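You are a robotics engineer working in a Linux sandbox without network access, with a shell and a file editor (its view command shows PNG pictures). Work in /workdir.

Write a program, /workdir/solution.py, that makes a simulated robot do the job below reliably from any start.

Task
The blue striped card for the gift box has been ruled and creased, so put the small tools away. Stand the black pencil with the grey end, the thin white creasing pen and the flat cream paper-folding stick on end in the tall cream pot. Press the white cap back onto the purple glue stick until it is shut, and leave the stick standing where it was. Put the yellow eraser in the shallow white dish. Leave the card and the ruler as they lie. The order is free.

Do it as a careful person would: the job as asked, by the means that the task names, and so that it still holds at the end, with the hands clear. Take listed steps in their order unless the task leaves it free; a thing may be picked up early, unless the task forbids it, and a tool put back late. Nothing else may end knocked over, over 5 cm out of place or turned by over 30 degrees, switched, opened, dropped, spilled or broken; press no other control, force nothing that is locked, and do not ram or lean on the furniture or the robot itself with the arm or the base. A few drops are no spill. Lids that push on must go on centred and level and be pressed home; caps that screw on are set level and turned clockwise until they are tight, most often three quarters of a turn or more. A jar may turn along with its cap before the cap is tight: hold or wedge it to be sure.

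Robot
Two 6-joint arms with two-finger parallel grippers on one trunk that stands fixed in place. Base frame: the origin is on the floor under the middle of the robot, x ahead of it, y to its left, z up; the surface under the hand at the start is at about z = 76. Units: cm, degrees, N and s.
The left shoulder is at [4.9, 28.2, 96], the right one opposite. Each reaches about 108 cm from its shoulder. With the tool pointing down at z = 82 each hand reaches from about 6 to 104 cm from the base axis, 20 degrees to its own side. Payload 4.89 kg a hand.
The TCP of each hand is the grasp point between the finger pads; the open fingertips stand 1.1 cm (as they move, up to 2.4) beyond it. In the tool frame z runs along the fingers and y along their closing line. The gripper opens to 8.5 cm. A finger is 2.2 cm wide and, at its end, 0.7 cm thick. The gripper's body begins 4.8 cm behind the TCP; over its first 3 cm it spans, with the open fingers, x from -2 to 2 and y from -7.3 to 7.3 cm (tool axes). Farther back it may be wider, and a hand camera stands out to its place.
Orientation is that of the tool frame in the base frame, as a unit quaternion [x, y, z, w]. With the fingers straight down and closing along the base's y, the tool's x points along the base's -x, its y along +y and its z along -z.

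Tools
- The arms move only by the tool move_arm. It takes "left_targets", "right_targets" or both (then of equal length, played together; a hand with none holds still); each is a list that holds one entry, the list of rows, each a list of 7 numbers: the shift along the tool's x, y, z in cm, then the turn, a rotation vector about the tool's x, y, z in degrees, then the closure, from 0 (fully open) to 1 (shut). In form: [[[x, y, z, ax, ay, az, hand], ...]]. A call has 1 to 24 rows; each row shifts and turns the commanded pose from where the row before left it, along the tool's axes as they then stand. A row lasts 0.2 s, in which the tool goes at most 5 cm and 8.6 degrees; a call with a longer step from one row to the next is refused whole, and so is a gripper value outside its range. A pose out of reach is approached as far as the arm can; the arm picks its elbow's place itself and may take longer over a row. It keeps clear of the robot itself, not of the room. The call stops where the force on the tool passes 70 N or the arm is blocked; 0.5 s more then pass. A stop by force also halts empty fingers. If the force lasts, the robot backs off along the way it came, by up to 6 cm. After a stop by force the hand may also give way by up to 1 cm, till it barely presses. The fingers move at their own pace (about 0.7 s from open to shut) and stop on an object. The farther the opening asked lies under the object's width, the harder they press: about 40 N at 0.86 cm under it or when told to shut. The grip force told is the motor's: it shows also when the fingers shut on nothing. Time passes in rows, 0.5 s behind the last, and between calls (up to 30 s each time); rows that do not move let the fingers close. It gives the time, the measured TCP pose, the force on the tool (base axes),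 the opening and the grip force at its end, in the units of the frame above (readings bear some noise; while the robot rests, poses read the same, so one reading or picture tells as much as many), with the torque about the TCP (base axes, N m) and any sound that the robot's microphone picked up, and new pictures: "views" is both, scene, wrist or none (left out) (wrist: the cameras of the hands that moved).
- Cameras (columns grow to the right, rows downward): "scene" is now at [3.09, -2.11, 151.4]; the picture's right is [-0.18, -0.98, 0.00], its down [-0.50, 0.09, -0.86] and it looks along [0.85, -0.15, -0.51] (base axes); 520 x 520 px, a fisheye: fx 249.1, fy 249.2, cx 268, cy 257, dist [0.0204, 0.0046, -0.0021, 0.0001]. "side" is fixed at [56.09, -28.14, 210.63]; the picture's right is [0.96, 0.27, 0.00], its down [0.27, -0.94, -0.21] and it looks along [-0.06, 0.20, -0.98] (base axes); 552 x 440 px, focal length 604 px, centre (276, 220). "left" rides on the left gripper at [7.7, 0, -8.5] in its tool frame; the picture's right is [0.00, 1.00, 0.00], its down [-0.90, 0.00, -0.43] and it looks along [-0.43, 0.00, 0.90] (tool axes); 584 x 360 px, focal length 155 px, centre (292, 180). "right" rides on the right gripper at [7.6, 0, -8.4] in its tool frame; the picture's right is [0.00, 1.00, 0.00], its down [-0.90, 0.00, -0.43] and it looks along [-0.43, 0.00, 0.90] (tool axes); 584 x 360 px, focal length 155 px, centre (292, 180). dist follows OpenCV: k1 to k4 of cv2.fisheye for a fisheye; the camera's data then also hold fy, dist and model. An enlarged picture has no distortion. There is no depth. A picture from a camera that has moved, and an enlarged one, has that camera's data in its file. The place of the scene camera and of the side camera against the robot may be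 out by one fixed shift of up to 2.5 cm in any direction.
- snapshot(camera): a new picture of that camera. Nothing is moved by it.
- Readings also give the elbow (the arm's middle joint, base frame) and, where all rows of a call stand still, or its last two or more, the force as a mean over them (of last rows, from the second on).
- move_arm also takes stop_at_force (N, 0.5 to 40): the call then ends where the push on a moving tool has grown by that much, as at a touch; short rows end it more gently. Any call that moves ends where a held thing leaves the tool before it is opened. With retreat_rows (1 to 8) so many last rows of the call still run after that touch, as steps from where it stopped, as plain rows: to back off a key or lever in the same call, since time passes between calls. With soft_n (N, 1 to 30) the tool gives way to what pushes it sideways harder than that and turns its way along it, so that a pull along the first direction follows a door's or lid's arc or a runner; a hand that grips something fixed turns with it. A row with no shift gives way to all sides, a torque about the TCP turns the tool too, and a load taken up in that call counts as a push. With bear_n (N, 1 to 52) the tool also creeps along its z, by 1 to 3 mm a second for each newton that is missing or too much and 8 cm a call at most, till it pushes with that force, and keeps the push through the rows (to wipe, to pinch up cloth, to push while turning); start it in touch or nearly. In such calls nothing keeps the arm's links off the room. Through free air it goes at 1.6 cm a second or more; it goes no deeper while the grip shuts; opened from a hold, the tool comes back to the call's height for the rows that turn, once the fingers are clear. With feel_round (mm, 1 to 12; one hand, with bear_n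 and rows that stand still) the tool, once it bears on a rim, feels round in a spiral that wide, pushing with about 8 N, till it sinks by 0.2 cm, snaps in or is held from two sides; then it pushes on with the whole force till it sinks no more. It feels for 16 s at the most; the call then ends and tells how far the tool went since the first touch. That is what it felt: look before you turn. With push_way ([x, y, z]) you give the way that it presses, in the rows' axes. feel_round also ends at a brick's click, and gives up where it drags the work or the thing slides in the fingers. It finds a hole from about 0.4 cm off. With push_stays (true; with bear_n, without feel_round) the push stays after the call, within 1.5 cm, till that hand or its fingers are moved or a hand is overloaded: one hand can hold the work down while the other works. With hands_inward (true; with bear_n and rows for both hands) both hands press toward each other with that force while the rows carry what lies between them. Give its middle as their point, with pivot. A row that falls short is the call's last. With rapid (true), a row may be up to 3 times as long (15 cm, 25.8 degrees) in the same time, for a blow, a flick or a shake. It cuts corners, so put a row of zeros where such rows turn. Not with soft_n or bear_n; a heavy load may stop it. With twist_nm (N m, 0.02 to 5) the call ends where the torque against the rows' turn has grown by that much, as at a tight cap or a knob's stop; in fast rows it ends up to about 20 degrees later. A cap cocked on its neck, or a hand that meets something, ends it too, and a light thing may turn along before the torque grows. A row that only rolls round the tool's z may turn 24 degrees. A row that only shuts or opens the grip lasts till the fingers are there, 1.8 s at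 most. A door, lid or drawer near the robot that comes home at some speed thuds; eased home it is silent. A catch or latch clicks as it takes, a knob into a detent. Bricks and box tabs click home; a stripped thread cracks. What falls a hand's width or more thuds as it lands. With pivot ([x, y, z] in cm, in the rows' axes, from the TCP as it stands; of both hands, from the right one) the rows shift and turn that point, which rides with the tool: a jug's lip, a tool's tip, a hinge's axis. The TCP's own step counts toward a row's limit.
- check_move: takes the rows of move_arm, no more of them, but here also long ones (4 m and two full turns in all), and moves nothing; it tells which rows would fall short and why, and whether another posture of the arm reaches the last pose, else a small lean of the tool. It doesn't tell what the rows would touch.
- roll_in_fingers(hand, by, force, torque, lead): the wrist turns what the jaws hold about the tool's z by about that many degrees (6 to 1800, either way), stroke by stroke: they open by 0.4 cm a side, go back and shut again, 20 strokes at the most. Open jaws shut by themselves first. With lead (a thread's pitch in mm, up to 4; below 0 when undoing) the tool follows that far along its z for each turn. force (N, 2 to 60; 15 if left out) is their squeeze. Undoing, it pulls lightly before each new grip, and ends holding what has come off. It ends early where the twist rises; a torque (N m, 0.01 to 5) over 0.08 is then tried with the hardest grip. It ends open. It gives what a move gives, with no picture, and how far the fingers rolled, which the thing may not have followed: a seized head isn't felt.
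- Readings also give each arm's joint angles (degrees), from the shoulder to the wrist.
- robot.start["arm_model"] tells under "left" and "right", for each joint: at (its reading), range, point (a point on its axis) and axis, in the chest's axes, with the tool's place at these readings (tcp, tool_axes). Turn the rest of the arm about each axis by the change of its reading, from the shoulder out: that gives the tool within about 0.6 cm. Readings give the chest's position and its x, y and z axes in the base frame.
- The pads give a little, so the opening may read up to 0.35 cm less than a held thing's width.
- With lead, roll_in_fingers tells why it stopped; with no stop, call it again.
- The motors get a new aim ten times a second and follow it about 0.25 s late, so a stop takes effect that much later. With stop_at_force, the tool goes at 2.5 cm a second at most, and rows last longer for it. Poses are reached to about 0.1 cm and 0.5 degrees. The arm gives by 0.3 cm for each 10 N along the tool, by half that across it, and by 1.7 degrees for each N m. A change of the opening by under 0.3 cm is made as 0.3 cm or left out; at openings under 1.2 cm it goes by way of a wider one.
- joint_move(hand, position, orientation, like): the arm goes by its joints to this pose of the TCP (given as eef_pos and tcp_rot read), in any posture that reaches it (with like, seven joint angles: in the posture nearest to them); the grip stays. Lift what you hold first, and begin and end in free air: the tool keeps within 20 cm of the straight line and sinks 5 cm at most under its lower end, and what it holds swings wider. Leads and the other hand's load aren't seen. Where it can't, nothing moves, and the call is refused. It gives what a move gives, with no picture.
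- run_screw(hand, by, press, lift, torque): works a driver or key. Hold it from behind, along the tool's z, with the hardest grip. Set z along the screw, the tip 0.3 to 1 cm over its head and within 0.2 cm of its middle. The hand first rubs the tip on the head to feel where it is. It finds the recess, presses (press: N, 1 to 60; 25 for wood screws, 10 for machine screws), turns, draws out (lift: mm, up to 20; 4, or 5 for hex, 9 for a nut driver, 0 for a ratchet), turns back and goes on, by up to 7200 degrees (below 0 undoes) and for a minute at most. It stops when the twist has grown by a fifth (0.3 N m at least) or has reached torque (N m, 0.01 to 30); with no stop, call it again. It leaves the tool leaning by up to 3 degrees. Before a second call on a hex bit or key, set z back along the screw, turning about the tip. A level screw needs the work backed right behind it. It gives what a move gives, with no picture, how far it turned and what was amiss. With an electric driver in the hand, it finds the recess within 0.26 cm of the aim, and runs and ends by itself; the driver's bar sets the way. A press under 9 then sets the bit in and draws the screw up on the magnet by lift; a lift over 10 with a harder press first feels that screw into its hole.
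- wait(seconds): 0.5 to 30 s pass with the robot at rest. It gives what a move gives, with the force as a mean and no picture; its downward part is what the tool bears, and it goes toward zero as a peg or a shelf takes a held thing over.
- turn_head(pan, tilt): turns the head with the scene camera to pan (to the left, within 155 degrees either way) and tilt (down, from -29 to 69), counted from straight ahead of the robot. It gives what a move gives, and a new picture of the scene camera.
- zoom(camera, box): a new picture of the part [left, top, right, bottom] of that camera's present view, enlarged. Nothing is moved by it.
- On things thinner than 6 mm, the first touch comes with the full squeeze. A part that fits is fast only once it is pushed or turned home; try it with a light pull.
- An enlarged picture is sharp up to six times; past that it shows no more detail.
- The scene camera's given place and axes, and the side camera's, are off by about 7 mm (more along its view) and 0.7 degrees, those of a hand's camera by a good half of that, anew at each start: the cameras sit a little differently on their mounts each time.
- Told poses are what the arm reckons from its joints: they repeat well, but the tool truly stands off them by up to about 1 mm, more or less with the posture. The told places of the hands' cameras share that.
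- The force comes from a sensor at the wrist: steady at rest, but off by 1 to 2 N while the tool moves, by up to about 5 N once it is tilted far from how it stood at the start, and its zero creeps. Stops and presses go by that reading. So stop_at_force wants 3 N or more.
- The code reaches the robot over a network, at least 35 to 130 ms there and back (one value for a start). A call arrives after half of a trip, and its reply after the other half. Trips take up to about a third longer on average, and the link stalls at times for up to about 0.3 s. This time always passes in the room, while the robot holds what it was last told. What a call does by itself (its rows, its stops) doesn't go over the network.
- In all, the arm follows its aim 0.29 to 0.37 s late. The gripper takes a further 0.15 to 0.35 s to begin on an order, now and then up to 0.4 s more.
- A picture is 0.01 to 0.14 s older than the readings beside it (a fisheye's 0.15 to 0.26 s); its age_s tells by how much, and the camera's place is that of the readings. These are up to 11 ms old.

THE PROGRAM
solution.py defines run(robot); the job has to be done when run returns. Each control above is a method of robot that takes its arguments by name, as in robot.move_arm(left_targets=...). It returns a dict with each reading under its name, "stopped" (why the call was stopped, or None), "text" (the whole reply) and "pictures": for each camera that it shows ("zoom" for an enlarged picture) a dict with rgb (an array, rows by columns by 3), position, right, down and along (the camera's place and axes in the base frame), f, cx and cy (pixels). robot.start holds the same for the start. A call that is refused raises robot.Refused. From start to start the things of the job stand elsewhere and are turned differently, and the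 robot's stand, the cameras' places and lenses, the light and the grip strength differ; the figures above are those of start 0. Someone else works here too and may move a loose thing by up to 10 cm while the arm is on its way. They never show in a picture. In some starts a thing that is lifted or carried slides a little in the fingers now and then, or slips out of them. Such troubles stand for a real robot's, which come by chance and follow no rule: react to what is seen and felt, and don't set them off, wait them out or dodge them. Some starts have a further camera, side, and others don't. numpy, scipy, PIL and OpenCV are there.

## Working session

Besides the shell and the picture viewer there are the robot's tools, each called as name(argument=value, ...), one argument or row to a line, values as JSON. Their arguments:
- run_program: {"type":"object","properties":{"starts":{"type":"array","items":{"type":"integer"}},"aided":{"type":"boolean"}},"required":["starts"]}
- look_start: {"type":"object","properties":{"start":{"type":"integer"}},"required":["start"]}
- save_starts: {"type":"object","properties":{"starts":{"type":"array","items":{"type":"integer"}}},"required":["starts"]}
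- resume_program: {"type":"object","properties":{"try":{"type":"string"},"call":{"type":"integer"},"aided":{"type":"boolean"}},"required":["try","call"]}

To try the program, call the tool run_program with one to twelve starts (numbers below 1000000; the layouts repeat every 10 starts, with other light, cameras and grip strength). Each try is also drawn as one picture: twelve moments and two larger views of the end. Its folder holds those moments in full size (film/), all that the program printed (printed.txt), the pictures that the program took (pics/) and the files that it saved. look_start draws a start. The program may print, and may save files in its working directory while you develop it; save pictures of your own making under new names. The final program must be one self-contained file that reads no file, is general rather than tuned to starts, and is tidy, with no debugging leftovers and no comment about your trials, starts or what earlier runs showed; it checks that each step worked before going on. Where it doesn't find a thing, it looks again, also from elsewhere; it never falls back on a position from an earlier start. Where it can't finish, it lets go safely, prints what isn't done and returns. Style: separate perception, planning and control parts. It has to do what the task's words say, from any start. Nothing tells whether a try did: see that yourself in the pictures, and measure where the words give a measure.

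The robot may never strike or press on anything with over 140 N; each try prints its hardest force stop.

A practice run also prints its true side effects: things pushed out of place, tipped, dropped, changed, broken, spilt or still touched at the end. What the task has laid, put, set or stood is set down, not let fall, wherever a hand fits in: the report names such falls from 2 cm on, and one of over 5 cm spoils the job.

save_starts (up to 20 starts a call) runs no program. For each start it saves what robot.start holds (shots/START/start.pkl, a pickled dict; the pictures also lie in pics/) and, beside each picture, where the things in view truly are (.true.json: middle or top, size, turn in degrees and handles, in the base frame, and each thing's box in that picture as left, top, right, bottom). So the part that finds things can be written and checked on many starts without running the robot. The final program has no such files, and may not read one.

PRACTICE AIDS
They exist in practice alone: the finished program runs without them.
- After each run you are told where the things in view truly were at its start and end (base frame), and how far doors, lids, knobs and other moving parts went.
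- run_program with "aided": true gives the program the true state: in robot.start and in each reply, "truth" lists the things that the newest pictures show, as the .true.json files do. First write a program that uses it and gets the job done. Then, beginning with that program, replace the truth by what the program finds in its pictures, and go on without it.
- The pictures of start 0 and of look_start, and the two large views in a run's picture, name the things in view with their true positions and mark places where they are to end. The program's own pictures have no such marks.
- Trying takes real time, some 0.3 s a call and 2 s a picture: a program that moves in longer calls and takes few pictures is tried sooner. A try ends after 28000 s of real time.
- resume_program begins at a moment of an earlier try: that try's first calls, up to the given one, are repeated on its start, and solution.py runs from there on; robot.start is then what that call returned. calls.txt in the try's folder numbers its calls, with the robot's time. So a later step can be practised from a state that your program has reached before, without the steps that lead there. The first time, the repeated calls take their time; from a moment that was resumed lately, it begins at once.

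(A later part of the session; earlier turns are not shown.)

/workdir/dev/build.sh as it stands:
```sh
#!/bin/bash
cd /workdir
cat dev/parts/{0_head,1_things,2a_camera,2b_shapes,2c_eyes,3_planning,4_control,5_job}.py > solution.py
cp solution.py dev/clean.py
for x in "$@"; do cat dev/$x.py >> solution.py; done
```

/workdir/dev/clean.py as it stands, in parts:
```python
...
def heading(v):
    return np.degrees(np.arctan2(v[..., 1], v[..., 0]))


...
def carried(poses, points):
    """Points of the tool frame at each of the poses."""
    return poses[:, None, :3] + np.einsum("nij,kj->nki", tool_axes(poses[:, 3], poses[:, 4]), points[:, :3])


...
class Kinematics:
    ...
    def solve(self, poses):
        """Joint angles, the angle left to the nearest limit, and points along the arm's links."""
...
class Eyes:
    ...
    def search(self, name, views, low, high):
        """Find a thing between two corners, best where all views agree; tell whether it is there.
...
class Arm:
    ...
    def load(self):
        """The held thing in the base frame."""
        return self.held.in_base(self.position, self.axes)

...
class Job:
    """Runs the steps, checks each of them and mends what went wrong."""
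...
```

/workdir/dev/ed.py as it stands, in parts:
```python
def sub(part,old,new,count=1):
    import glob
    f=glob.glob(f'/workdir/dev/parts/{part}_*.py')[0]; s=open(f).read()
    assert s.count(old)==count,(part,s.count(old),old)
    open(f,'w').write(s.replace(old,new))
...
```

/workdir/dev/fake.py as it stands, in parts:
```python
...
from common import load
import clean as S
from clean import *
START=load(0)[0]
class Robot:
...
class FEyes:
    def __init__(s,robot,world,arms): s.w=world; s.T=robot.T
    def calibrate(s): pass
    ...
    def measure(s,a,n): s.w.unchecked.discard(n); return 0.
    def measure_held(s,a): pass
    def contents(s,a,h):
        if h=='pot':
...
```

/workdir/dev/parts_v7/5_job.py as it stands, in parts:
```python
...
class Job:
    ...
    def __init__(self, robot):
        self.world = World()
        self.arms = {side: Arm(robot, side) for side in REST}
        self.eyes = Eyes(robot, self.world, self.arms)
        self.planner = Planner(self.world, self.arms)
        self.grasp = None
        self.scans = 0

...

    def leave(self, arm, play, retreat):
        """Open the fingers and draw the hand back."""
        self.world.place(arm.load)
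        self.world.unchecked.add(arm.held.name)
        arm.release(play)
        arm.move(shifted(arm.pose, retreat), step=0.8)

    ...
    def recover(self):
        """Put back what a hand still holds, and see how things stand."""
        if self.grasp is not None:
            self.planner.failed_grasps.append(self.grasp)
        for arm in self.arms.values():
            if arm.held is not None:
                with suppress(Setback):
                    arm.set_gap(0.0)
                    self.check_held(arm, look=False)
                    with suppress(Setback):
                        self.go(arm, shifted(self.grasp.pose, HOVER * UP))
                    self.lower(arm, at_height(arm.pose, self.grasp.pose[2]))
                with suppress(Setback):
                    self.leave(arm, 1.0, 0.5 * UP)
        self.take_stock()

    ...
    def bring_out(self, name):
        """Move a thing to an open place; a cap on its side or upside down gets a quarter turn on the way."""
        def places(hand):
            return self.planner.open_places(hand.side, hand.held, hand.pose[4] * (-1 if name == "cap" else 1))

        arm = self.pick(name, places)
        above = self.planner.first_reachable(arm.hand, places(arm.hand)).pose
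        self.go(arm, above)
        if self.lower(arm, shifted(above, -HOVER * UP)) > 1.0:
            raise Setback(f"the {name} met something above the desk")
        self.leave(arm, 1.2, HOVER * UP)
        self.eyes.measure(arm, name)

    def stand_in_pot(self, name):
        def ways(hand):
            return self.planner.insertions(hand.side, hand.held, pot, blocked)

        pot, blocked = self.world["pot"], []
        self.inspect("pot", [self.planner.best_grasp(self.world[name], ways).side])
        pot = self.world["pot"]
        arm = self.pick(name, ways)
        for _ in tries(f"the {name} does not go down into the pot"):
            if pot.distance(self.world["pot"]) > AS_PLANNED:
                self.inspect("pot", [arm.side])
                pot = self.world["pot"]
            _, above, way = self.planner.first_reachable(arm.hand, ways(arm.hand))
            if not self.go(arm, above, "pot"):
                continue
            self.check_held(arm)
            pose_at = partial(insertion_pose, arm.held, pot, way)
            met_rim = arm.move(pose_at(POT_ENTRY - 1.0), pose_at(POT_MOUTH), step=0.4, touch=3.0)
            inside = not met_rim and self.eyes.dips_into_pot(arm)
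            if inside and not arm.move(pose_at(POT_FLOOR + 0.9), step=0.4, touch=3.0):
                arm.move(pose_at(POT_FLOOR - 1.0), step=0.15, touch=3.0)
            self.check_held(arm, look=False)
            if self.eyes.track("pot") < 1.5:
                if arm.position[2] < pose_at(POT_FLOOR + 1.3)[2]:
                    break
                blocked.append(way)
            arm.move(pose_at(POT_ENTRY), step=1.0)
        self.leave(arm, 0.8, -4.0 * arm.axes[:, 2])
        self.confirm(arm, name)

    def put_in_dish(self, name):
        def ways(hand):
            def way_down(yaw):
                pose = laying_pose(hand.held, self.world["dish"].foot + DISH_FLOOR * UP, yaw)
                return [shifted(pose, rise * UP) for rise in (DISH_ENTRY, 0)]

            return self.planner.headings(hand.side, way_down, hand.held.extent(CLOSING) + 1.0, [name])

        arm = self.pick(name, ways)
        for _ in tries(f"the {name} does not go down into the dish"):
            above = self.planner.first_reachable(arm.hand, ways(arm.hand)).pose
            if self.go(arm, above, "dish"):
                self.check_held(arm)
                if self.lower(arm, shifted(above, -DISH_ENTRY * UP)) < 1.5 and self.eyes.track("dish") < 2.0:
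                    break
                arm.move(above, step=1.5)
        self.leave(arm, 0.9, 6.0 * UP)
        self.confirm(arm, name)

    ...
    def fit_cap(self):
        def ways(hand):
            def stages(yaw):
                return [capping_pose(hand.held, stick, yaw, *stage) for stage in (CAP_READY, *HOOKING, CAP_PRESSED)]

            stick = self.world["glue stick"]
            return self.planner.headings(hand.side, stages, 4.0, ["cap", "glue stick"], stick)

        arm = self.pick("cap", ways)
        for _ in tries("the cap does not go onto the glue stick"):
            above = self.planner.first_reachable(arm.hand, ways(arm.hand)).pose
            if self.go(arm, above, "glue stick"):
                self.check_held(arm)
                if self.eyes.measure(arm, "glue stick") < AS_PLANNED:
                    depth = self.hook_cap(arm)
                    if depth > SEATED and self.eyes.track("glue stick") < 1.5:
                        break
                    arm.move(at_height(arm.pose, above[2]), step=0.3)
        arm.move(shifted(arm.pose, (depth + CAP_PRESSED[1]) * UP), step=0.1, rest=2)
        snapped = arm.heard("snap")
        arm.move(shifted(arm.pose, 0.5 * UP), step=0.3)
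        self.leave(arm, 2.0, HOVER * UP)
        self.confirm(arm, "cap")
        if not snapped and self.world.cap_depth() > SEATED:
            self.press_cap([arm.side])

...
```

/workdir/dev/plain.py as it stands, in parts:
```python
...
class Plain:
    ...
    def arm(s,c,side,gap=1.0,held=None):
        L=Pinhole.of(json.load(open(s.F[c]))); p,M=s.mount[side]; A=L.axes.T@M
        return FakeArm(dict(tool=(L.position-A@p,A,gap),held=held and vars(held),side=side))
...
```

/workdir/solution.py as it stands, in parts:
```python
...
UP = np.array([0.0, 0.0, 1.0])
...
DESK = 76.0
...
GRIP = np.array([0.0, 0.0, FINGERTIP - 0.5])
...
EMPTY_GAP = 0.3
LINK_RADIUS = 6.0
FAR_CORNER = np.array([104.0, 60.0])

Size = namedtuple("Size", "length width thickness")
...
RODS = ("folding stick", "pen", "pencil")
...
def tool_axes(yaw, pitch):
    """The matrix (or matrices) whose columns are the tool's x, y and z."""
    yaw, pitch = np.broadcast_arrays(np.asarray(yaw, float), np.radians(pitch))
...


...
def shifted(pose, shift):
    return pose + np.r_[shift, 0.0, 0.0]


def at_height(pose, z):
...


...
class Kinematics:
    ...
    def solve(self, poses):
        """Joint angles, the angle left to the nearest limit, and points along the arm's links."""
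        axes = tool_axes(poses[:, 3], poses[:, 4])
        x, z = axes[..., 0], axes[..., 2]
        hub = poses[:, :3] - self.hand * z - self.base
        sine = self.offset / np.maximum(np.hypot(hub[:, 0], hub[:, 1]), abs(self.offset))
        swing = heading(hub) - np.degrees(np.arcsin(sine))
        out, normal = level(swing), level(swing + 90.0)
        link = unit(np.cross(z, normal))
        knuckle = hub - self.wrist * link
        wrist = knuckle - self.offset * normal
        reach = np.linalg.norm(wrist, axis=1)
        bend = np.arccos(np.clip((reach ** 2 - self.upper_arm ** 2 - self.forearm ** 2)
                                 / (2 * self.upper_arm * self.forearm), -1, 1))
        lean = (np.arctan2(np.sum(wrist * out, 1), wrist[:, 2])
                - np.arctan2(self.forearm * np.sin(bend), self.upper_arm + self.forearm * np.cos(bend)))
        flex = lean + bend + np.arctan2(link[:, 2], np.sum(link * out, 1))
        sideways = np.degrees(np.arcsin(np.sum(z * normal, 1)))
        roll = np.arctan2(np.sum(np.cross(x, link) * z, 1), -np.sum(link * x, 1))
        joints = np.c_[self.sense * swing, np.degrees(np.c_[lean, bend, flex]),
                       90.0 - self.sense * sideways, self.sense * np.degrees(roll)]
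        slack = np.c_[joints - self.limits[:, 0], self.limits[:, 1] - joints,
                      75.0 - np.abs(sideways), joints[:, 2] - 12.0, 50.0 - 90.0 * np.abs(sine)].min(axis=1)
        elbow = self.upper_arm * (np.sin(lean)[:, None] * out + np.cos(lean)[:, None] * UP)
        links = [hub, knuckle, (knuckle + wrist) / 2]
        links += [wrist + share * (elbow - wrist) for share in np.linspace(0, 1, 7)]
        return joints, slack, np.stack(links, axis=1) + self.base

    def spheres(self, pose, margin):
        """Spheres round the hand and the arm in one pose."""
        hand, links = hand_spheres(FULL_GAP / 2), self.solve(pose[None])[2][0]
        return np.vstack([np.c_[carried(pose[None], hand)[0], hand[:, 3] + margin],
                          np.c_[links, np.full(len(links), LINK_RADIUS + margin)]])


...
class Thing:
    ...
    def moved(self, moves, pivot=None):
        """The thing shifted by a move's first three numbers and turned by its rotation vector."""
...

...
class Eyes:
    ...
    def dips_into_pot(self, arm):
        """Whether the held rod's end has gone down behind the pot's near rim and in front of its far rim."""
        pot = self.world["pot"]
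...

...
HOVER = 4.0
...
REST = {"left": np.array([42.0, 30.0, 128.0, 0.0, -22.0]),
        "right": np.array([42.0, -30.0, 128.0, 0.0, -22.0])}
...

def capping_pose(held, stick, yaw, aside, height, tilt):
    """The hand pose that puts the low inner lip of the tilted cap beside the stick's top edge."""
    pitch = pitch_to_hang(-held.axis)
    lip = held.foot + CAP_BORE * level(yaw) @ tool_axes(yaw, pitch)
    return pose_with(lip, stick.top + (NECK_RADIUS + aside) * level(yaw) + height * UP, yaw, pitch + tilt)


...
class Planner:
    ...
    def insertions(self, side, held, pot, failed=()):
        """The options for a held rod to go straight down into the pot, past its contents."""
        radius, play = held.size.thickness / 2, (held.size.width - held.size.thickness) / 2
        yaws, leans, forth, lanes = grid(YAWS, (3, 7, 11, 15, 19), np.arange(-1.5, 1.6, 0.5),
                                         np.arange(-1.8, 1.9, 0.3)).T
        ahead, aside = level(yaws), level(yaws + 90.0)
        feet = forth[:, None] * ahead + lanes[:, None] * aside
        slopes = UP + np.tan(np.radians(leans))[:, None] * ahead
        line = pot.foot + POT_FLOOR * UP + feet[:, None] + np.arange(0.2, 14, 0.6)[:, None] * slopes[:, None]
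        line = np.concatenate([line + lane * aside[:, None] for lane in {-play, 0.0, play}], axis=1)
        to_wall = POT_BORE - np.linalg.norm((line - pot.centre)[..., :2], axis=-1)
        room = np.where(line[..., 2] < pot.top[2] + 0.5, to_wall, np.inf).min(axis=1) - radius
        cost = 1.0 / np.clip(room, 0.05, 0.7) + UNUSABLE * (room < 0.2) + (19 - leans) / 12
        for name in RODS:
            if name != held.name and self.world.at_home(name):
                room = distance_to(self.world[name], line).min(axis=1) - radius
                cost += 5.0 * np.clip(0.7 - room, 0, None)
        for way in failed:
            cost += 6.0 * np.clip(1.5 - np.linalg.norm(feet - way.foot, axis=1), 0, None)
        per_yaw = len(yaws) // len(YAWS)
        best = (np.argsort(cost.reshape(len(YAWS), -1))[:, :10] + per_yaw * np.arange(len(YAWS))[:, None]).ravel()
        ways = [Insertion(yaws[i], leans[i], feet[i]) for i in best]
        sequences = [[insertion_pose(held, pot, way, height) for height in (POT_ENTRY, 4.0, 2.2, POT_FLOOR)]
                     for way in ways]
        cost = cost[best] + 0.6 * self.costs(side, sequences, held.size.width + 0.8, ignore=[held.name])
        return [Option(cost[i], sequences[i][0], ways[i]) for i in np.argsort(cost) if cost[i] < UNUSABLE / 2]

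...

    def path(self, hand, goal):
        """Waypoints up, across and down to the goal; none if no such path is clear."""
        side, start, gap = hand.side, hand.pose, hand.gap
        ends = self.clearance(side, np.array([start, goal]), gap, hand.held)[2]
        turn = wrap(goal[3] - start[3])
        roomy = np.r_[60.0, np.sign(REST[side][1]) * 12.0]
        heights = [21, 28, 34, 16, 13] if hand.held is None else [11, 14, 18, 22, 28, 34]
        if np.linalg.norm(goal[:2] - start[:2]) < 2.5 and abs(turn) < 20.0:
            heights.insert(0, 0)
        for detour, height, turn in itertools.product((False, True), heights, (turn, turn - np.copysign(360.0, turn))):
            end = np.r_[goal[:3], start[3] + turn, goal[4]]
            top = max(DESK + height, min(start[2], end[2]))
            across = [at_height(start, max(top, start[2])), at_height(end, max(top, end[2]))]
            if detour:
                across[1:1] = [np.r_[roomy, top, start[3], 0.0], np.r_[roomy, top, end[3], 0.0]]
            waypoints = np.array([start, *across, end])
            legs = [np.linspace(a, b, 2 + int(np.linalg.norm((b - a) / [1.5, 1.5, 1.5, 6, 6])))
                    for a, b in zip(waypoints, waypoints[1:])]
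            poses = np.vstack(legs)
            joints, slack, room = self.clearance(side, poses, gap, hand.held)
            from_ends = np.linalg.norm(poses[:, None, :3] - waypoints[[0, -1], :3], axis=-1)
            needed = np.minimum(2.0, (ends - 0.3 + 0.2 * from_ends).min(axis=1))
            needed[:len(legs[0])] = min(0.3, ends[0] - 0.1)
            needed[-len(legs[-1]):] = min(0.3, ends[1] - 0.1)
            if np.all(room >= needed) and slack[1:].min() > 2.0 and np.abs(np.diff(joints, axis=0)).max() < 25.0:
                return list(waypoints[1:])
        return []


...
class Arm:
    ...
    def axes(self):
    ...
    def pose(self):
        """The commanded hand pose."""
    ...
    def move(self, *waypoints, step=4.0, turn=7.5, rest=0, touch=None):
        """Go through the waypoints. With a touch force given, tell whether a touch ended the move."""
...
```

```bash
cd /workdir/dev && ./build.sh && export OMP_NUM_THREADS=1 OPENBLAS_NUM_THREADS=1 && python - <<'E'
import pickle,re,glob
from collections import Counter
O=pickle.load(open(glob.glob('/workdir/runs/035*/probe.pkl')[0],'rb'))
print(Counter(re.sub(r'[-\d.]+(, )?','',t)[:110] for _,_,t in O).most_common(12))
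print([t for _,_,t in O if 'body' in t][:2])
E
```

```text
[('every row is in reach', 658), ("right hand would fall short: row  (row : the arm would meet the robot's body; short by  cm and  degrees; no cl", 12), ("left hand would fall short: row  (row : the arm would meet the robot's body; short by  cm and  degrees; no cle", 12), ('right hand would fall short: row  (row : the arm would meet the other arm; short by  cm and  degrees; no clear', 6), ('left hand would fall short: row  (row : the arm would meet the other arm; short by  cm and  degrees; no clear ', 4), ("right hand would fall short: row  (row : the arm would meet the robot's body; short by  cm and  degrees; anoth", 4), ("left hand would fall short: row  (row : the arm would meet the robot's body; short by  cm and  degrees; anothe", 4)]
["right hand would fall short: row 7, 8, 9, 10, 11, 12, 13, 14, 15, 16 (row 7: the arm would meet the robot's body; short by 1.3 cm and 3.0 degrees; no clear posture reaches the last pose from here; it does with the tool turned by [-2.0, 6.0, -14.0] degrees about the base axes)", "left hand would fall short: row 8, 9, 10, 11, 12, 13, 14, 15, 16 (row 8: the arm would meet the robot's body; short by 3.4 cm and 8.0 degrees; no clear posture reaches the last pose from here; it does with the tool turned by [-2.0, -6.0, -14.0] degrees about the base axes)"]
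```

```bash
cd /workdir/dev && export OMP_NUM_THREADS=1 OPENBLAS_NUM_THREADS=1 && cat > body.py <<'E'
from fake import *
import pickle,re,glob
np.set_printoptions(precision=1,suppress=True,linewidth=200)
O=pickle.load(open(glob.glob('/workdir/runs/035*/probe.pkl')[0],'rb'))
rb=Robot(); rb.T={}; j=S.Job(rb); ok=[];bad=[];oth=[]
for side,poses,t in O:
    L=j.arms[side].kinematics.solve(poses)[2]*[1,1 if side=='left' else -1,1]
    if 'every' in t: ok+=list(L); continue
    k=int(re.search(r'row (\d+)',t)[1])-1; ok+=list(L[:k]); sh=float(re.search(r'short by ([\d.]+)',t)[1])
    (bad if 'body' in t else oth).append((L[k],sh))
ok=np.array(ok)
if __name__=='__main__':
    for n,B in(('body',bad),('other',oth)):
        print(n)
        for L,sh in sorted(B,key=lambda b:b[0][1,1]): print(L[0],L[1],L[3],sh)
    im=np.full((700,1300,3),255,np.uint8)
    def dot(p,c,r):
        cv2.circle(im,(int(350-p[1]*6),int(650-(p[0]+10)*12)),r,c,-1); cv2.circle(im,(int(800+(p[0]+10)*9),int(680-(p[2]-80)*10)),r,c,-1)
    for L in ok:
        for p in L[[0,1,3]]:
            if p[0]<35 and p[2]<112: dot(p,(0,160,0),1)
    for B,c in((bad,(0,0,255)),(oth,(255,0,0))):
        for L,sh in B: dot(L[np.argmin(L[:4,0]+0.3*L[:4,2])],c,3)
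    cv2.imwrite('a.png',im)
E
python body.py
```

```text
body
[  9.6 -40.5 108.5] [  7.6 -30.8 106.8] [ 20.7 -28.1 106.8] 8.3
[ 11.  -32.5 113.4] [  8.7 -23.5 109.9] [ 21.7 -20.2 109.9] 1.8
[ 14.4 -30.7 109.7] [ 11.5 -21.4 107.3] [ 24.3 -17.5 107.3] 1.9
[ 26.7 -26.7 112.5] [ 22.1 -17.8 111.9] [ 34.  -11.6 111.9] 4.4
[ 16.4 -25.1 111.7] [ 13.1 -16.  109.6] [ 25.6 -11.3 109.6] 7.9
[ 27.1 -22.9 107.9] [ 22.5 -14.7 104.6] [ 34.2  -8.1 104.6] 5.9
[ 15.1 -23.2 119.1] [ 11.8 -13.8 119.4] [ 24.4  -9.2 119.4] 7.0
[ 12.9 -22.8 118. ] [  9.9 -13.5 119.8] [ 22.7  -9.3 119.8] 6.0
[ 12.4 -16.7 115.3] [  9.1  -7.2 115.7] [ 21.7  -2.8 115.7] 6.5
[ 13.1 -14.9 112. ] [  9.9  -6.4 108. ] [ 22.4  -1.6 108. ] 3.5
[ 22.9 -12.2 105.2] [18.8 -5.4 99.1] [30.3  1.5 99.1] 5.9
[ 30.1  -9.2 119. ] [ 24.   -1.7 116.6] [ 34.4   6.8 116.6] 2.0
[ 13.2 -10.4 107.2] [  9.6  -1.6 104.1] [ 21.9   3.5 104.1] 5.9
[ 17.4  -3.5 116.9] [ 12.4   4.9 115.2] [ 23.9  11.7 115.2] 2.5
[ 14.1  -3.6 112.9] [  9.8   5.  110.3] [ 21.7  11.1 110.3] 2.7
[ 24.   -1.5 113.6] [ 18.3   5.5 109.3] [ 28.7  14.  109.3] 2.8
[ 29.6   0.1 108.9] [ 22.5   7.1 108.5] [ 31.8  16.6 108.5] 2.6
[ 22.5   0.7 117.1] [ 16.4   8.2 114.6] [ 26.7  16.7 114.6] 1.6
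[ 36.5   3.9 113.8] [ 29.3   9.  109.1] [ 37.1  19.9 109.1] 1.3
[ 12.8   0.3 113.3] [  8.2   9.1 112.2] [ 20.   15.4 112.2] 1.4
[ 21.7   4.9 112.9] [ 15.   12.2 111.8] [ 24.9  21.2 111.8] 2.5
[ 44.5   9.7 107.5] [ 36.   13.6 103.9] [ 41.6  25.8 103.9] 3.0
[ 10.5   7.1 110.3] [  6.7  13.7 103.8] [ 18.4  20.3 103.8] 1.1
[ 37.6   9.1 110.5] [ 29.2  13.8 107.9] [ 35.7  25.5 107.9] 0.6
[ 20.6  12.8 106.6] [ 13.1  18.9 103.8] [ 21.6  29.2 103.8] 4.0
[ 24.1  13.5 120.7] [ 15.9  19.1 119.4] [ 23.4  30.1 119.4] 1.4
[ 23.9  17.9 103.6] [20.2 19.8 94.5] [26.2 31.8 94.5] 2.2
[ 19.2  15.  120.5] [ 11.7  20.7 117.1] [ 19.9  31.3 117.1] 1.0
[ 32.9  18.1 112.7] [ 24.   21.3 109.4] [ 28.5  33.9 109.4] 1.3
[ 36.   20.5 107.1] [ 26.8  22.9 104. ] [ 30.1  35.8 104. ] 3.4
[ 23.8  22.1 111.7] [ 16.2  24.6 105.7] [ 20.3  37.3 105.7] 1.7
[ 36.8  23.1 112.7] [ 28.   24.6 108.3] [ 30.3  37.9 108.3] 2.8
other
[ 16.1 -41.5 107.2] [ 13.4 -31.9 107.4] [ 26.2 -28.2 107.4] 1.1
[ 16.7 -37.  103.6] [ 14.5 -30.1 110.5] [ 27.3 -26.1 110.5] 1.1
[ 16.2 -33.6 111.7] [ 13.9 -26.5 105.1] [ 26.6 -22.4 105.1] 2.8
[ 16.3 -34.2 111.7] [ 13.8 -26.4 105.9] [ 26.6 -22.3 105.9] 1.9
[ 18.  -31.6 108.5] [ 15.2 -23.7 103.1] [ 27.8 -19.2 103.1] 0.9
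[ 13.1 -30.3 109.9] [ 11.  -23.1 103.2] [ 23.9 -19.4 103.2] 3.8
[ 14.2 -26.3 109. ] [ 11.8 -18.9 102.7] [ 24.5 -14.8 102.7] 0.9
[ 18.2 -23.8  97.8] [ 14.5 -14.7  99.9] [26.9 -9.7 99.9] 2.3
[ 14.6 -20.3 101.3] [ 12.4 -14.3  93.6] [25.  -9.6 93.6] 1.1
[ 10.5 -17.5 105.1] [  7.6  -8.1 106.7] [ 20.4  -4.1 106.7] 0.5
```

View /workdir/dev/a.png

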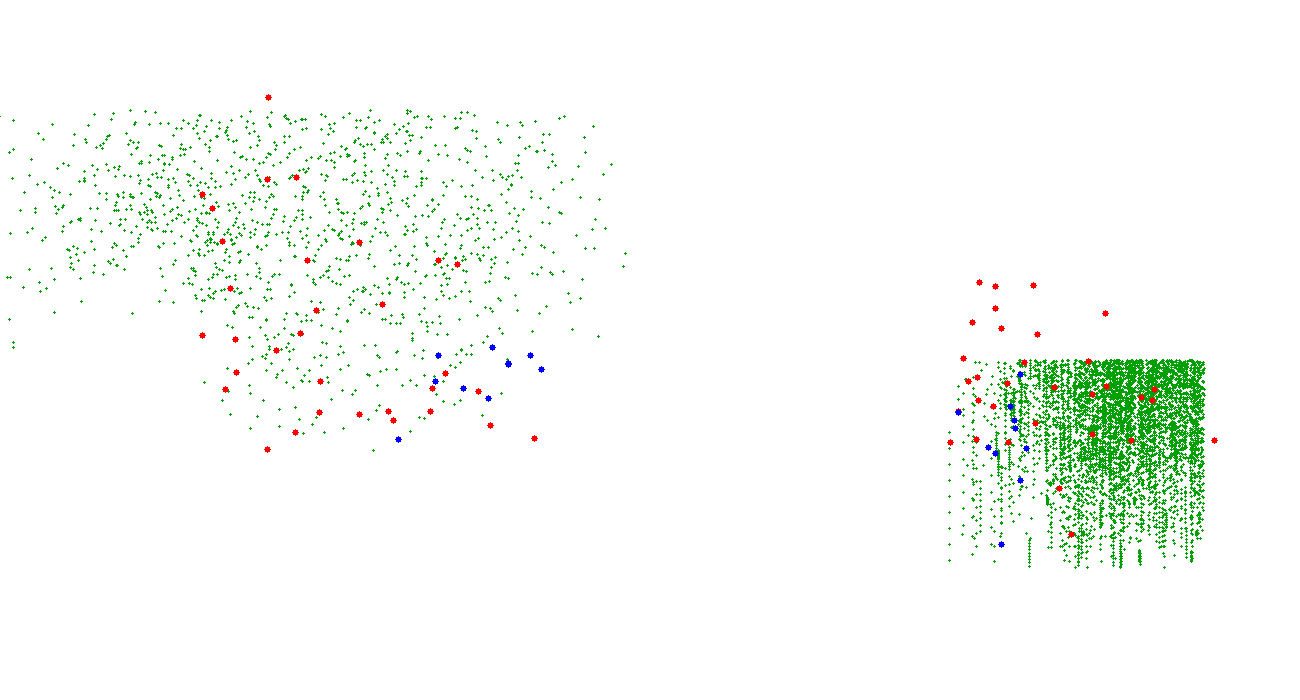

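```bash
cd /workdir/dev && export OMP_NUM_THREADS=1 OPENBLAS_NUM_THREADS=1 && cat > body2.py <<'E'
from fake import *
import pickle,re,glob
np.set_printoptions(precision=1,suppress=True,linewidth=200)
O=sum([pickle.load(open(f,'rb')) for f in glob.glob('/workdir/runs/%s*/probe.pkl'%(sys.argv[1] if len(sys.argv)>1 else '035'))],[])
rb=Robot(); rb.T={}; j=S.Job(rb); ok=[];bad=[];oth=[]; K=j.arms['left'].kinematics
for side,poses,t in O:
    poses=poses*([1,1,1,1,1] if side=='left' else [1,-1,1,-1,1])
    if 'every' in t: ok+=list(poses); continue
    k=int(re.search(r'row (\d+)',t)[1])-1; ok+=list(poses[:k]); sh=float(re.search(r'short by ([\d.]+)',t)[1])
    d=poses[k]-poses[k-1]; (bad if 'body' in t else oth).append(poses[k]-d*min(1,sh/max(np.linalg.norm(d[:3]),1e-3)))
ok,bad,oth=map(np.array,(ok,bad,oth))
if __name__=='__main__':
    im=np.full((620,1300,3),255,np.uint8)
    for P,c,r in((ok,(0,160,0),1),(bad,(0,0,255),3),(oth,(255,0,0),3)):
        for J in K.solve(P)[0]:
            cv2.circle(im,(int(J[3]*2.5),int(610-J[4]*3.3)),r,c,-1)
            if J[4]>130: cv2.circle(im,(int(1000+J[5]*1.5),int(610-J[4]*3.3)),r,c,-1)
    cv2.imwrite('a.png',im)
    J,_,L=K.solve(bad)
    for i in np.argsort(J[:,4]): print(J[i],L[i,1],L[i,-1])
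    print(K.limits.T); print(K.solve(oth)[2][:,:2].reshape(-1,6))
E
python body2.py
```

```text
[ 75.2  40.2  76.3 137.4 145.4  65.2] [  9.1 -21.9 110.9] [ 13.   15.5 128.4]
[ 49.   -1.  126.2 143.5 145.4  68.1] [ 16.4   9.6 115.9] [  5.5  42.6 138.5]
[ 35.8 -26.3 140.4 137.8 145.5  61.8] [ 11.9  21.2 118.1] [ -9.3  53.  134.1]
[ 60.4   4.3 127.2 150.5 145.6  67.2] [ 10.4   7.1 112.4] [  7.6  39.2 138.4]
[ 65.7  22.5  99.6 140.6 145.6  67.9] [ 14.2  -8.6 114.4] [ 12.7  27.2 135.3]
[ 49.8  12.4 107.4 136.8 145.8  69.7] [ 23.6   0.4 118. ] [ 11.9  35.  137.5]
[ 56.8   0.2 123.2 138.6 145.8  71.8] [ 12.8   7.2 116.9] [  6.1  41.9 138.5]
[ 58.   29.7  98.1 150.8 145.9  62.8] [ 22.2  -9.2 108.9] [ 17.2  24.1 132.9]
[ 19.2  -6.5 141.  157.4 145.9  63. ] [ 23.5  21.7 110.7] [  1.5  43.6 138.2]
[ 72.1  39.5  81.8 136.2 146.   72.2] [ 11.9 -19.7 108.4] [ 14.3  16.3 128.8]
[ 28.8  10.1 128.3 154.8 146.   70.5] [ 28.9  14.1 108.5] [ 12.5  38.4 137.8]
[ 32.5 -22.6 134.7 126.8 146.1  72.4] [ 15.7  20.  120.5] [ -7.8  50.8 135.2]
[ 45.   -6.1 134.7 143.4 146.1  72.3] [ 15.   14.1 113.8] [  2.8  45.2 138.2]
[ 67.1  19.1 111.6 155.8 146.3  60.5] [ 10.6  -3.4 110.6] [ 11.4  29.2 136.2]
[ 75.3  41.8  73.1 128.3 146.3  74.1] [  9.3 -23.2 111.1] [ 13.2  14.6 127.7]
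[ 48.4   5.9 125.8 160.8 146.5  56.3] [ 18.3   8.  112.2] [  8.9  38.7 138.3]
[ 63.   13.5 122.8 160.3 146.5  61.9] [ 10.9   3.  109. ] [ 10.5  33.2 137.3]
[ 34.6  11.6 122.1 163.5 146.6  55.5] [ 28.8  10.  110.5] [ 13.   37.1 137.6]
[  9.6  -8.3 140.9 164.5 146.6  53.2] [ 26.2  25.  111.5] [ -0.  43. 138.]
[ 23.6  15.1 124.7 166.4 146.7  59. ] [ 34.   15.2 107.1] [ 16.2  37.6 137. ]
[ 35.2  -9.  149.  167.7 146.9  58. ] [ 13.4  20.4 107.9] [  0.5  45.8 138. ]
[ 13.9  -1.5 143.5 168.5 147.   59.3] [ 25.1  23.5 107.6] [  4.9  42.3 138.5]
[ 18.9 -12.  151.9 172.1 147.   53. ] [ 17.2  24.  107.6] [ -2.4  44.9 137.6]
[ 55.5  22.9 116.6 176.5 147.   48.1] [ 18.8  -0.2 105.3] [ 15.4  28.4 135.1]
[ 60.7  -1.3 131.5 140.1 147.1  78.2] [  8.5  10.2 113.2] [  5.5  42.8 138.5]
[ 42.7   8.  126.6 144.4 147.2  78.4] [ 21.8   9.2 110.6] [ 10.4  38.  138.1]
[ 65.9   8.9 110.  129.1 147.3  78. ] [ 10.5  -0.8 119. ] [  8.7  36.  138. ]
[ 60.6  30.3  87.9 127.7 147.5  78.7] [ 21.9 -13.3 114.2] [ 16.5  23.3 132.7]
[ 66.1  14.6  97.7 122.1 147.6  78.4] [ 12.8  -6.4 122.3] [ 10.3  32.2 137.1]
[ 58.8   4.4 143.3 188.7 148.6  44.5] [  7.1  14.3 105.2] [  7.7  39.2 138.4]
[ 68.5  15.1  97.6 115.5 150.4  86.7] [ 10.9  -6.8 121.9] [ 10.1  31.7 137. ]
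[ 27.4  18.4 147.4 217.5 152.8  35. ] [20.3 19.5 98.3] [ 17.9  35.8 136.3]
[[-170.  -95.    2.  -66. -170. -175.]
 [ 170.  112.  164.  273.  170.  175.]]
[[ 16.6 -32.7 112.7  14.  -24.8 107.1]
 [ 16.7 -37.  104.5  14.5 -30.1 111.4]
 [ 14.2 -26.3 109.9  11.8 -18.9 103.6]
 [ 18.  -31.6 109.4  15.2 -23.7 104. ]
 [ 18.2 -23.8  99.8  14.5 -14.7 102. ]
 [ 16.6 -31.5 113.2  14.2 -24.2 106.8]
 [ 10.5 -17.5 105.6   7.6  -8.1 107.3]
 [ 13.9 -27.3 112.1  11.6 -20.  105.7]
 [ 14.6 -20.3 102.4  12.4 -14.2  94.7]
 [ 16.1 -41.5 108.3  13.4 -31.9 108.5]]
```

View /workdir/dev/a.png

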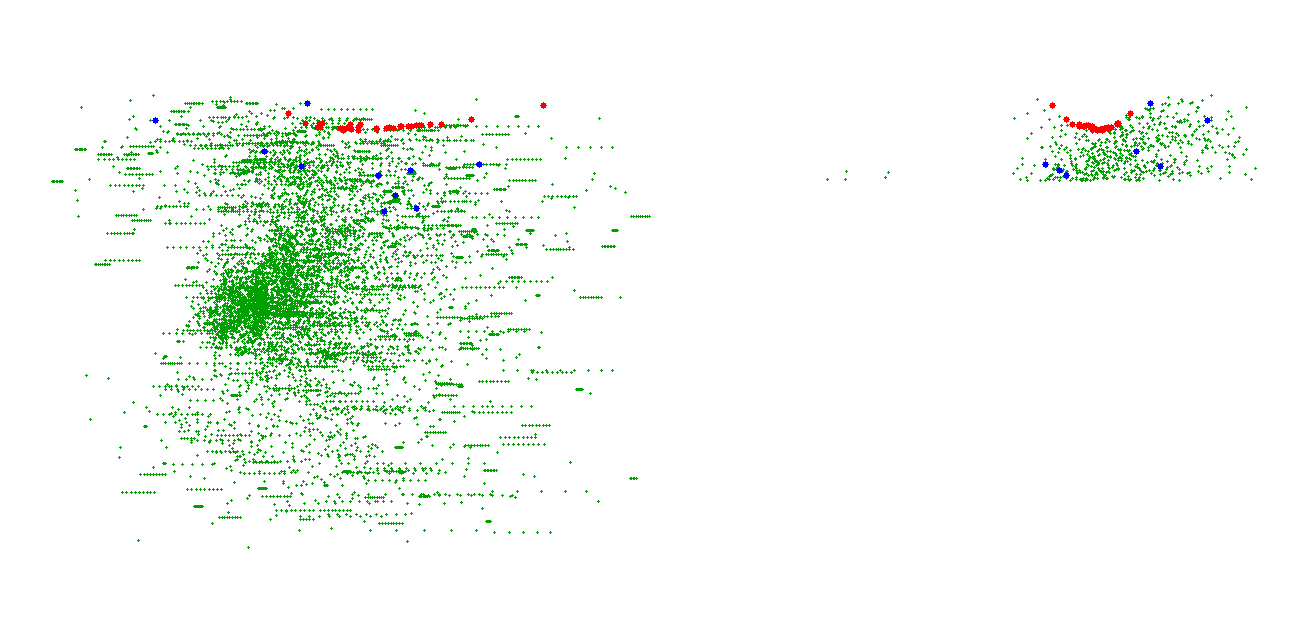

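```bash
cd /workdir/dev && export OMP_NUM_THREADS=1 OPENBLAS_NUM_THREADS=1 && cat > body3.py <<'E'
from body2 import *
def dist(P,cam):
    L=K.solve(P)[2]; c=carried(P,np.array([cam])); return np.linalg.norm(L[:,3:]-c,axis=-1).min(axis=1)
A=Rotation.from_quat([-0.213, 0.795, 0.148, 0.549]).as_matrix(); x,y,z=A.T
real=np.array([[45.22, -0.48, 88.58,heading(y)-90,np.degrees(np.arctan2(x[2],-z[2]))]])
for cam in ([7.95,0,-10.2],[7.7,0,-8.5]):
    b=dist(bad,cam); o=dist(ok,cam); print(cam,np.sort(b),'real',dist(real,cam),'ok',np.percentile(o,[0,0.1,1,3,10]))
E
python body3.py; grep -n "7\.7\|7\.95" parts/*.py
```

```text
[7.95, 0, -10.2] [11.4 13.5 14.3 14.9 15.  15.2 15.3 15.4 15.6 15.6 15.8 16.  16.2 16.2 16.2 16.5 16.7 16.8 16.8 16.9 16.9 17.1 17.1 17.1 17.1 17.2 17.4 17.4 17.4 17.4 17.4 17.6] real [15.4] ok [ 8.9  9.4 12.7 14.7 16.9]
[7.7, 0, -8.5] [11.8 13.8 14.6 15.2 15.3 15.5 15.6 15.7 15.8 15.9 16.1 16.2 16.4 16.4 16.4 16.8 16.9 17.  17.  17.1 17.1 17.3 17.3 17.3 17.3 17.4 17.5 17.6 17.6 17.6 17.6 17.7] real [15.5] ok [ 9.5 10.6 13.6 15.6 17.9]
parts/1_things.py:109:    body += [(-4.3, 0, -9.9, 2.1), (-4.3, 0, -11.5, 2.1), (7.95, 0, -10.2, 2.4), (5.0, 0, -11.8, 1.3)]
parts/3_planning.py:178:        eyes, points = carried(poses, np.array([[7.7, 0, -8.5]])), np.linspace(thing.foot, thing.top, 5)
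```

```bash
cd /workdir/dev && export OMP_NUM_THREADS=1 OPENBLAS_NUM_THREADS=1 && cat > body3.py <<'E'
from body2 import *
def dist(P,cam,k):
    L=K.solve(P)[2]; c=carried(P,np.array([cam])); return np.linalg.norm(L[:,k]-c[:,0],axis=-1)
A=Rotation.from_quat([-0.213, 0.795, 0.148, 0.549]).as_matrix(); x,y,z=A.T
real=np.array([[45.22, -0.48, 88.58,heading(y)-90,np.degrees(np.arctan2(x[2],-z[2]))]]); print(K.solve(real)[0],K.hand,K.wrist,K.offset)
for k in (1,2,3):
    cam=[7.95,0,-10.2]; b=dist(bad,cam,k); o=dist(ok,cam,k); print(k,np.sort(b),'real',dist(real,cam,k),'ok',np.percentile(o,[0,0.1,1,3,10]))
J=K.solve(ok)[0]; print([(J[:,4]>a).mean() for a in (135,140,145,150)])
E
python body3.py; python - <<'E'
import pickle,glob,numpy as np
from scipy.spatial.transform import Rotation as R
for f in sorted(glob.glob('/workdir/shots/*/start.pkl'))[:14]:
    s=pickle.load(open(f,'rb')); print([((np.array(s['pictures'][k]['position'])-s[k+'_eef_pos'])@R.from_quat(s[k+'_tcp_rot']).as_matrix()).round(1).tolist() for k in('left','right')],end=' ')
E
```

```text
[[ 56.5  38.  111.9 159.  159.   80.2]] 24.209457000000008 10.002542 -13.379650000000003
1 [15.1 15.7 15.9 16.2 16.3 16.4 16.5 16.6 16.7 16.7 16.8 16.9 16.9 16.9 17.  17.1 17.3 17.3 17.3 17.4 17.5 17.6 17.6 17.6 17.6 17.8 18.1 18.1 18.1 18.1 18.1 18.7] real [18.2] ok [14.2 14.2 14.2 14.2 14.2]
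2 [11.6 13.  13.6 14.1 14.1 14.4 14.4 14.6 14.7 14.7 14.9 15.  15.1 15.2 15.2 15.4 15.6 15.7 15.7 15.8 15.9 16.  16.  16.  16.  16.2 16.4 16.4 16.5 16.5 16.5 16.9] real [15.5] ok [ 9.8 11.2 12.8 13.7 14.9]
3 [11.4 13.5 14.3 14.9 15.  15.2 15.3 15.4 15.6 15.6 15.8 16.  16.2 16.2 16.2 16.5 16.7 16.8 16.8 16.9 16.9 17.1 17.1 17.1 17.1 17.2 17.4 17.4 17.4 17.4 17.4 17.6] real [15.4] ok [ 8.9  9.4 12.7 14.7 16.9]
[np.float64(0.11597001363016811), np.float64(0.07723761926397092), np.float64(0.03668786915038619), np.float64(0.009995456610631531)]
[[7.8, -0.1, -8.4], [7.7, 0.1, -8.5]] [[7.6, 0.0, -8.4], [7.7, -0.1, -8.5]] [[7.7, -0.1, -8.4], [7.8, 0.0, -8.6]] [[7.8, 0.0, -8.4], [7.6, 0.0, -8.5]] [[7.7, 0.1, -8.4], [7.6, -0.0, -8.5]] [[7.7, -0.1, -8.4], [7.8, 0.1, -8.5]] [[7.7, 0.1, -8.4], [7.6, -0.0, -8.5]] [[7.8, -0.0, -8.4], [7.7, 0.1, -8.5]] [[7.7, 0.1, -8.4], [7.6, -0.0, -8.5]] [[7.8, 0.0, -8.4], [7.6, 0.1, -8.5]] [[7.6, -0.0, -8.4], [7.7, -0.0, -8.5]] [[7.7, 0.1, -8.4], [7.6, 0.0, -8.5]] [[7.6, 0.1, -8.4], [7.6, -0.0, -8.5]] [[7.6, -0.1, -8.4], [7.8, -0.0, -8.5]] 
```

```bash
cd /workdir/dev && export OMP_NUM_THREADS=1 OPENBLAS_NUM_THREADS=1 && python - <<'E'
s=open('fake.py').read()
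s=s.replace("def __init__(s,robot,world,arms): s.w=world; s.T=robot.T","def __init__(s,robot,world,arms): s.w=world; s.T=robot.T; s.illusions={}; s.rivals={}\n    def dips_into_pot(s,a): return True")
s=s.replace("    def measure_held(s,a): pass","    def measure_held(s,a):\n        if a.held.name in RODS: a.held=a.held.moved(np.r_[0,0,0,0,s.g.normal(0,1.5),0],GRIP)").replace("s.rivals={}","s.rivals={}; s.g=np.random.default_rng(0); np.random.seed(0)")
s=s.replace("import clean as S\nfrom clean import *","import os,importlib; S=importlib.import_module(os.environ.get('MOD','clean')); globals().update({k:v for k,v in vars(S).items() if k[:2]!='__'})")
open('fake.py','w').write(s)
from ed import *
sub('1','LINK_RADIUS = 6.0\n','LINK_RADIUS = 6.0\nSHOULDER_RADIUS = 9.5\n')
sub('1','''        """Joint angles, the angle left to the nearest limit, and points along the arm's links."""''',
'''        """Joint angles, the angle left to the nearest limit, and points along the arm's links.

        How far the wrist can bend inward depends on its roll.
        """''')
sub('1','''        slack = np.c_[joints - self.limits[:, 0], self.limits[:, 1] - joints,
''','''        inward_limit = 145.0 + ((joints[:, 5] - 62.0) / 12.0) ** 2
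        slack = np.c_[joints - self.limits[:, 0], self.limits[:, 1] - joints, inward_limit - joints[:, 4],
''')
sub('1','''                          np.c_[links, np.full(len(links), LINK_RADIUS + margin)]])''',
'''                          np.c_[links, np.full(len(links), LINK_RADIUS + margin)],
                          np.r_[self.base, SHOULDER_RADIUS + margin]])''')
sub('3','''def capping_pose(''','''def drawn_back(pose):
    """The pose in which the open fingers are clear of a rod that stood between them."""
    return shifted(pose, -HOVER * tool_axes(*pose[3:])[:, 2])


def capping_pose(''')
sub('3','''                     for way in ways]
''','''                     for way in ways]
        sequences = [[*poses, drawn_back(poses[-1])] for poses in sequences]
''')
sub('3','''    def path(self, hand, goal):''','''    def ceiling(self, side, pose):
        """The height to which a hand can rise straight up from a pose."""
        heights = np.arange(pose[2], max(pose[2], REST[side][2]) + 1.0)
        slack = self.arms[side].kinematics.solve(np.array([at_height(pose, z) for z in heights]))[1]
        return heights[np.logical_and.accumulate(slack > 4.0)].max(initial=pose[2])

    def path(self, hand, goal):''')
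sub('3','''        if np.linalg.norm(goal[:2] - start[:2]) < 2.5 and''','''        ceilings = [max(self.ceiling(side, pose), DESK + min(heights)) for pose in (start, goal)]
        if np.linalg.norm(goal[:2] - start[:2]) < 2.5 and''')
sub('3','''            across = [at_height(start, max(top, start[2])), at_height(end, max(top, end[2]))]
''','''            across = [at_height(pose, np.clip(top, pose[2], ceiling)) for pose, ceiling in zip((start, end), ceilings)]
''')
sub('5','''    def leave(self, arm, play, retreat):
        """Open the fingers and draw the hand back."""''','''    def leave(self, arm, play, retreat):
        """Open the fingers and draw the hand back to a pose."""''')
sub('5','arm.move(shifted(arm.pose, retreat), step=0.8)','arm.move(retreat, step=0.8)')
sub('5','self.leave(arm, 1.0, 0.5 * UP)','self.leave(arm, 1.0, shifted(arm.pose, 0.5 * UP))')
sub('5','self.leave(arm, 1.2, HOVER * UP)','self.leave(arm, 1.2, shifted(arm.pose, HOVER * UP))')
sub('5','self.leave(arm, 0.8, -4.0 * arm.axes[:, 2])','self.leave(arm, 0.8, drawn_back(arm.pose))')
sub('5','self.leave(arm, 0.9, 6.0 * UP)','self.leave(arm, 0.9, shifted(arm.pose, 6.0 * UP))')
sub('5','self.leave(arm, 2.0, HOVER * UP)','self.leave(arm, 2.0, shifted(arm.pose, HOVER * UP))')
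E
./build.sh; awk 'length>120' ../solution.py; grep -n "self.leave" parts/5_job.py; python x2.py | awk '{printf "%s ", $NF} END{print ""}'
(MOD=final_v5 timeout 550 python fake.py 0:50 > f1.txt 2>&1 & timeout 550 python fake.py 0:50 > f2.txt 2>&1; wait); cut -c1-260 f1.txt; echo ======; cut -c1-260 f2.txt
```

```text
216:                    self.leave(arm, 1.0, shifted(arm.pose, 0.5 * UP))
231:        self.leave(arm, 1.2, shifted(arm.pose, HOVER * UP))
261:        self.leave(arm, 0.8, drawn_back(arm.pose))
280:        self.leave(arm, 0.9, shifted(arm.pose, 6.0 * UP))
312:        self.leave(arm, 2.0, shifted(arm.pose, HOVER * UP))
83.58] 82.54] ] 5 5 5 5 5 0 5 3 3 5 3 array([6.78])) 82.73] 83.21] 19.94] 3 3 3 3 3 3 array([5.66])) 
======
```

```bash
cd /workdir/dev && export OMP_NUM_THREADS=1 OPENBLAS_NUM_THREADS=1 && cp clean.py cand.py && (MOD=final_v5 python -u fake.py 0:50 > f1.txt 2>&1 & MOD=cand python -u fake.py 0:50 > f2.txt 2>&1; wait); cut -c1-260 f1.txt; echo ======; cut -c1-260 f2.txt
```

```text
Still running in the background as job /tmp/bash_jobs.1000/34991cfa1d74 (pid 10633).
```

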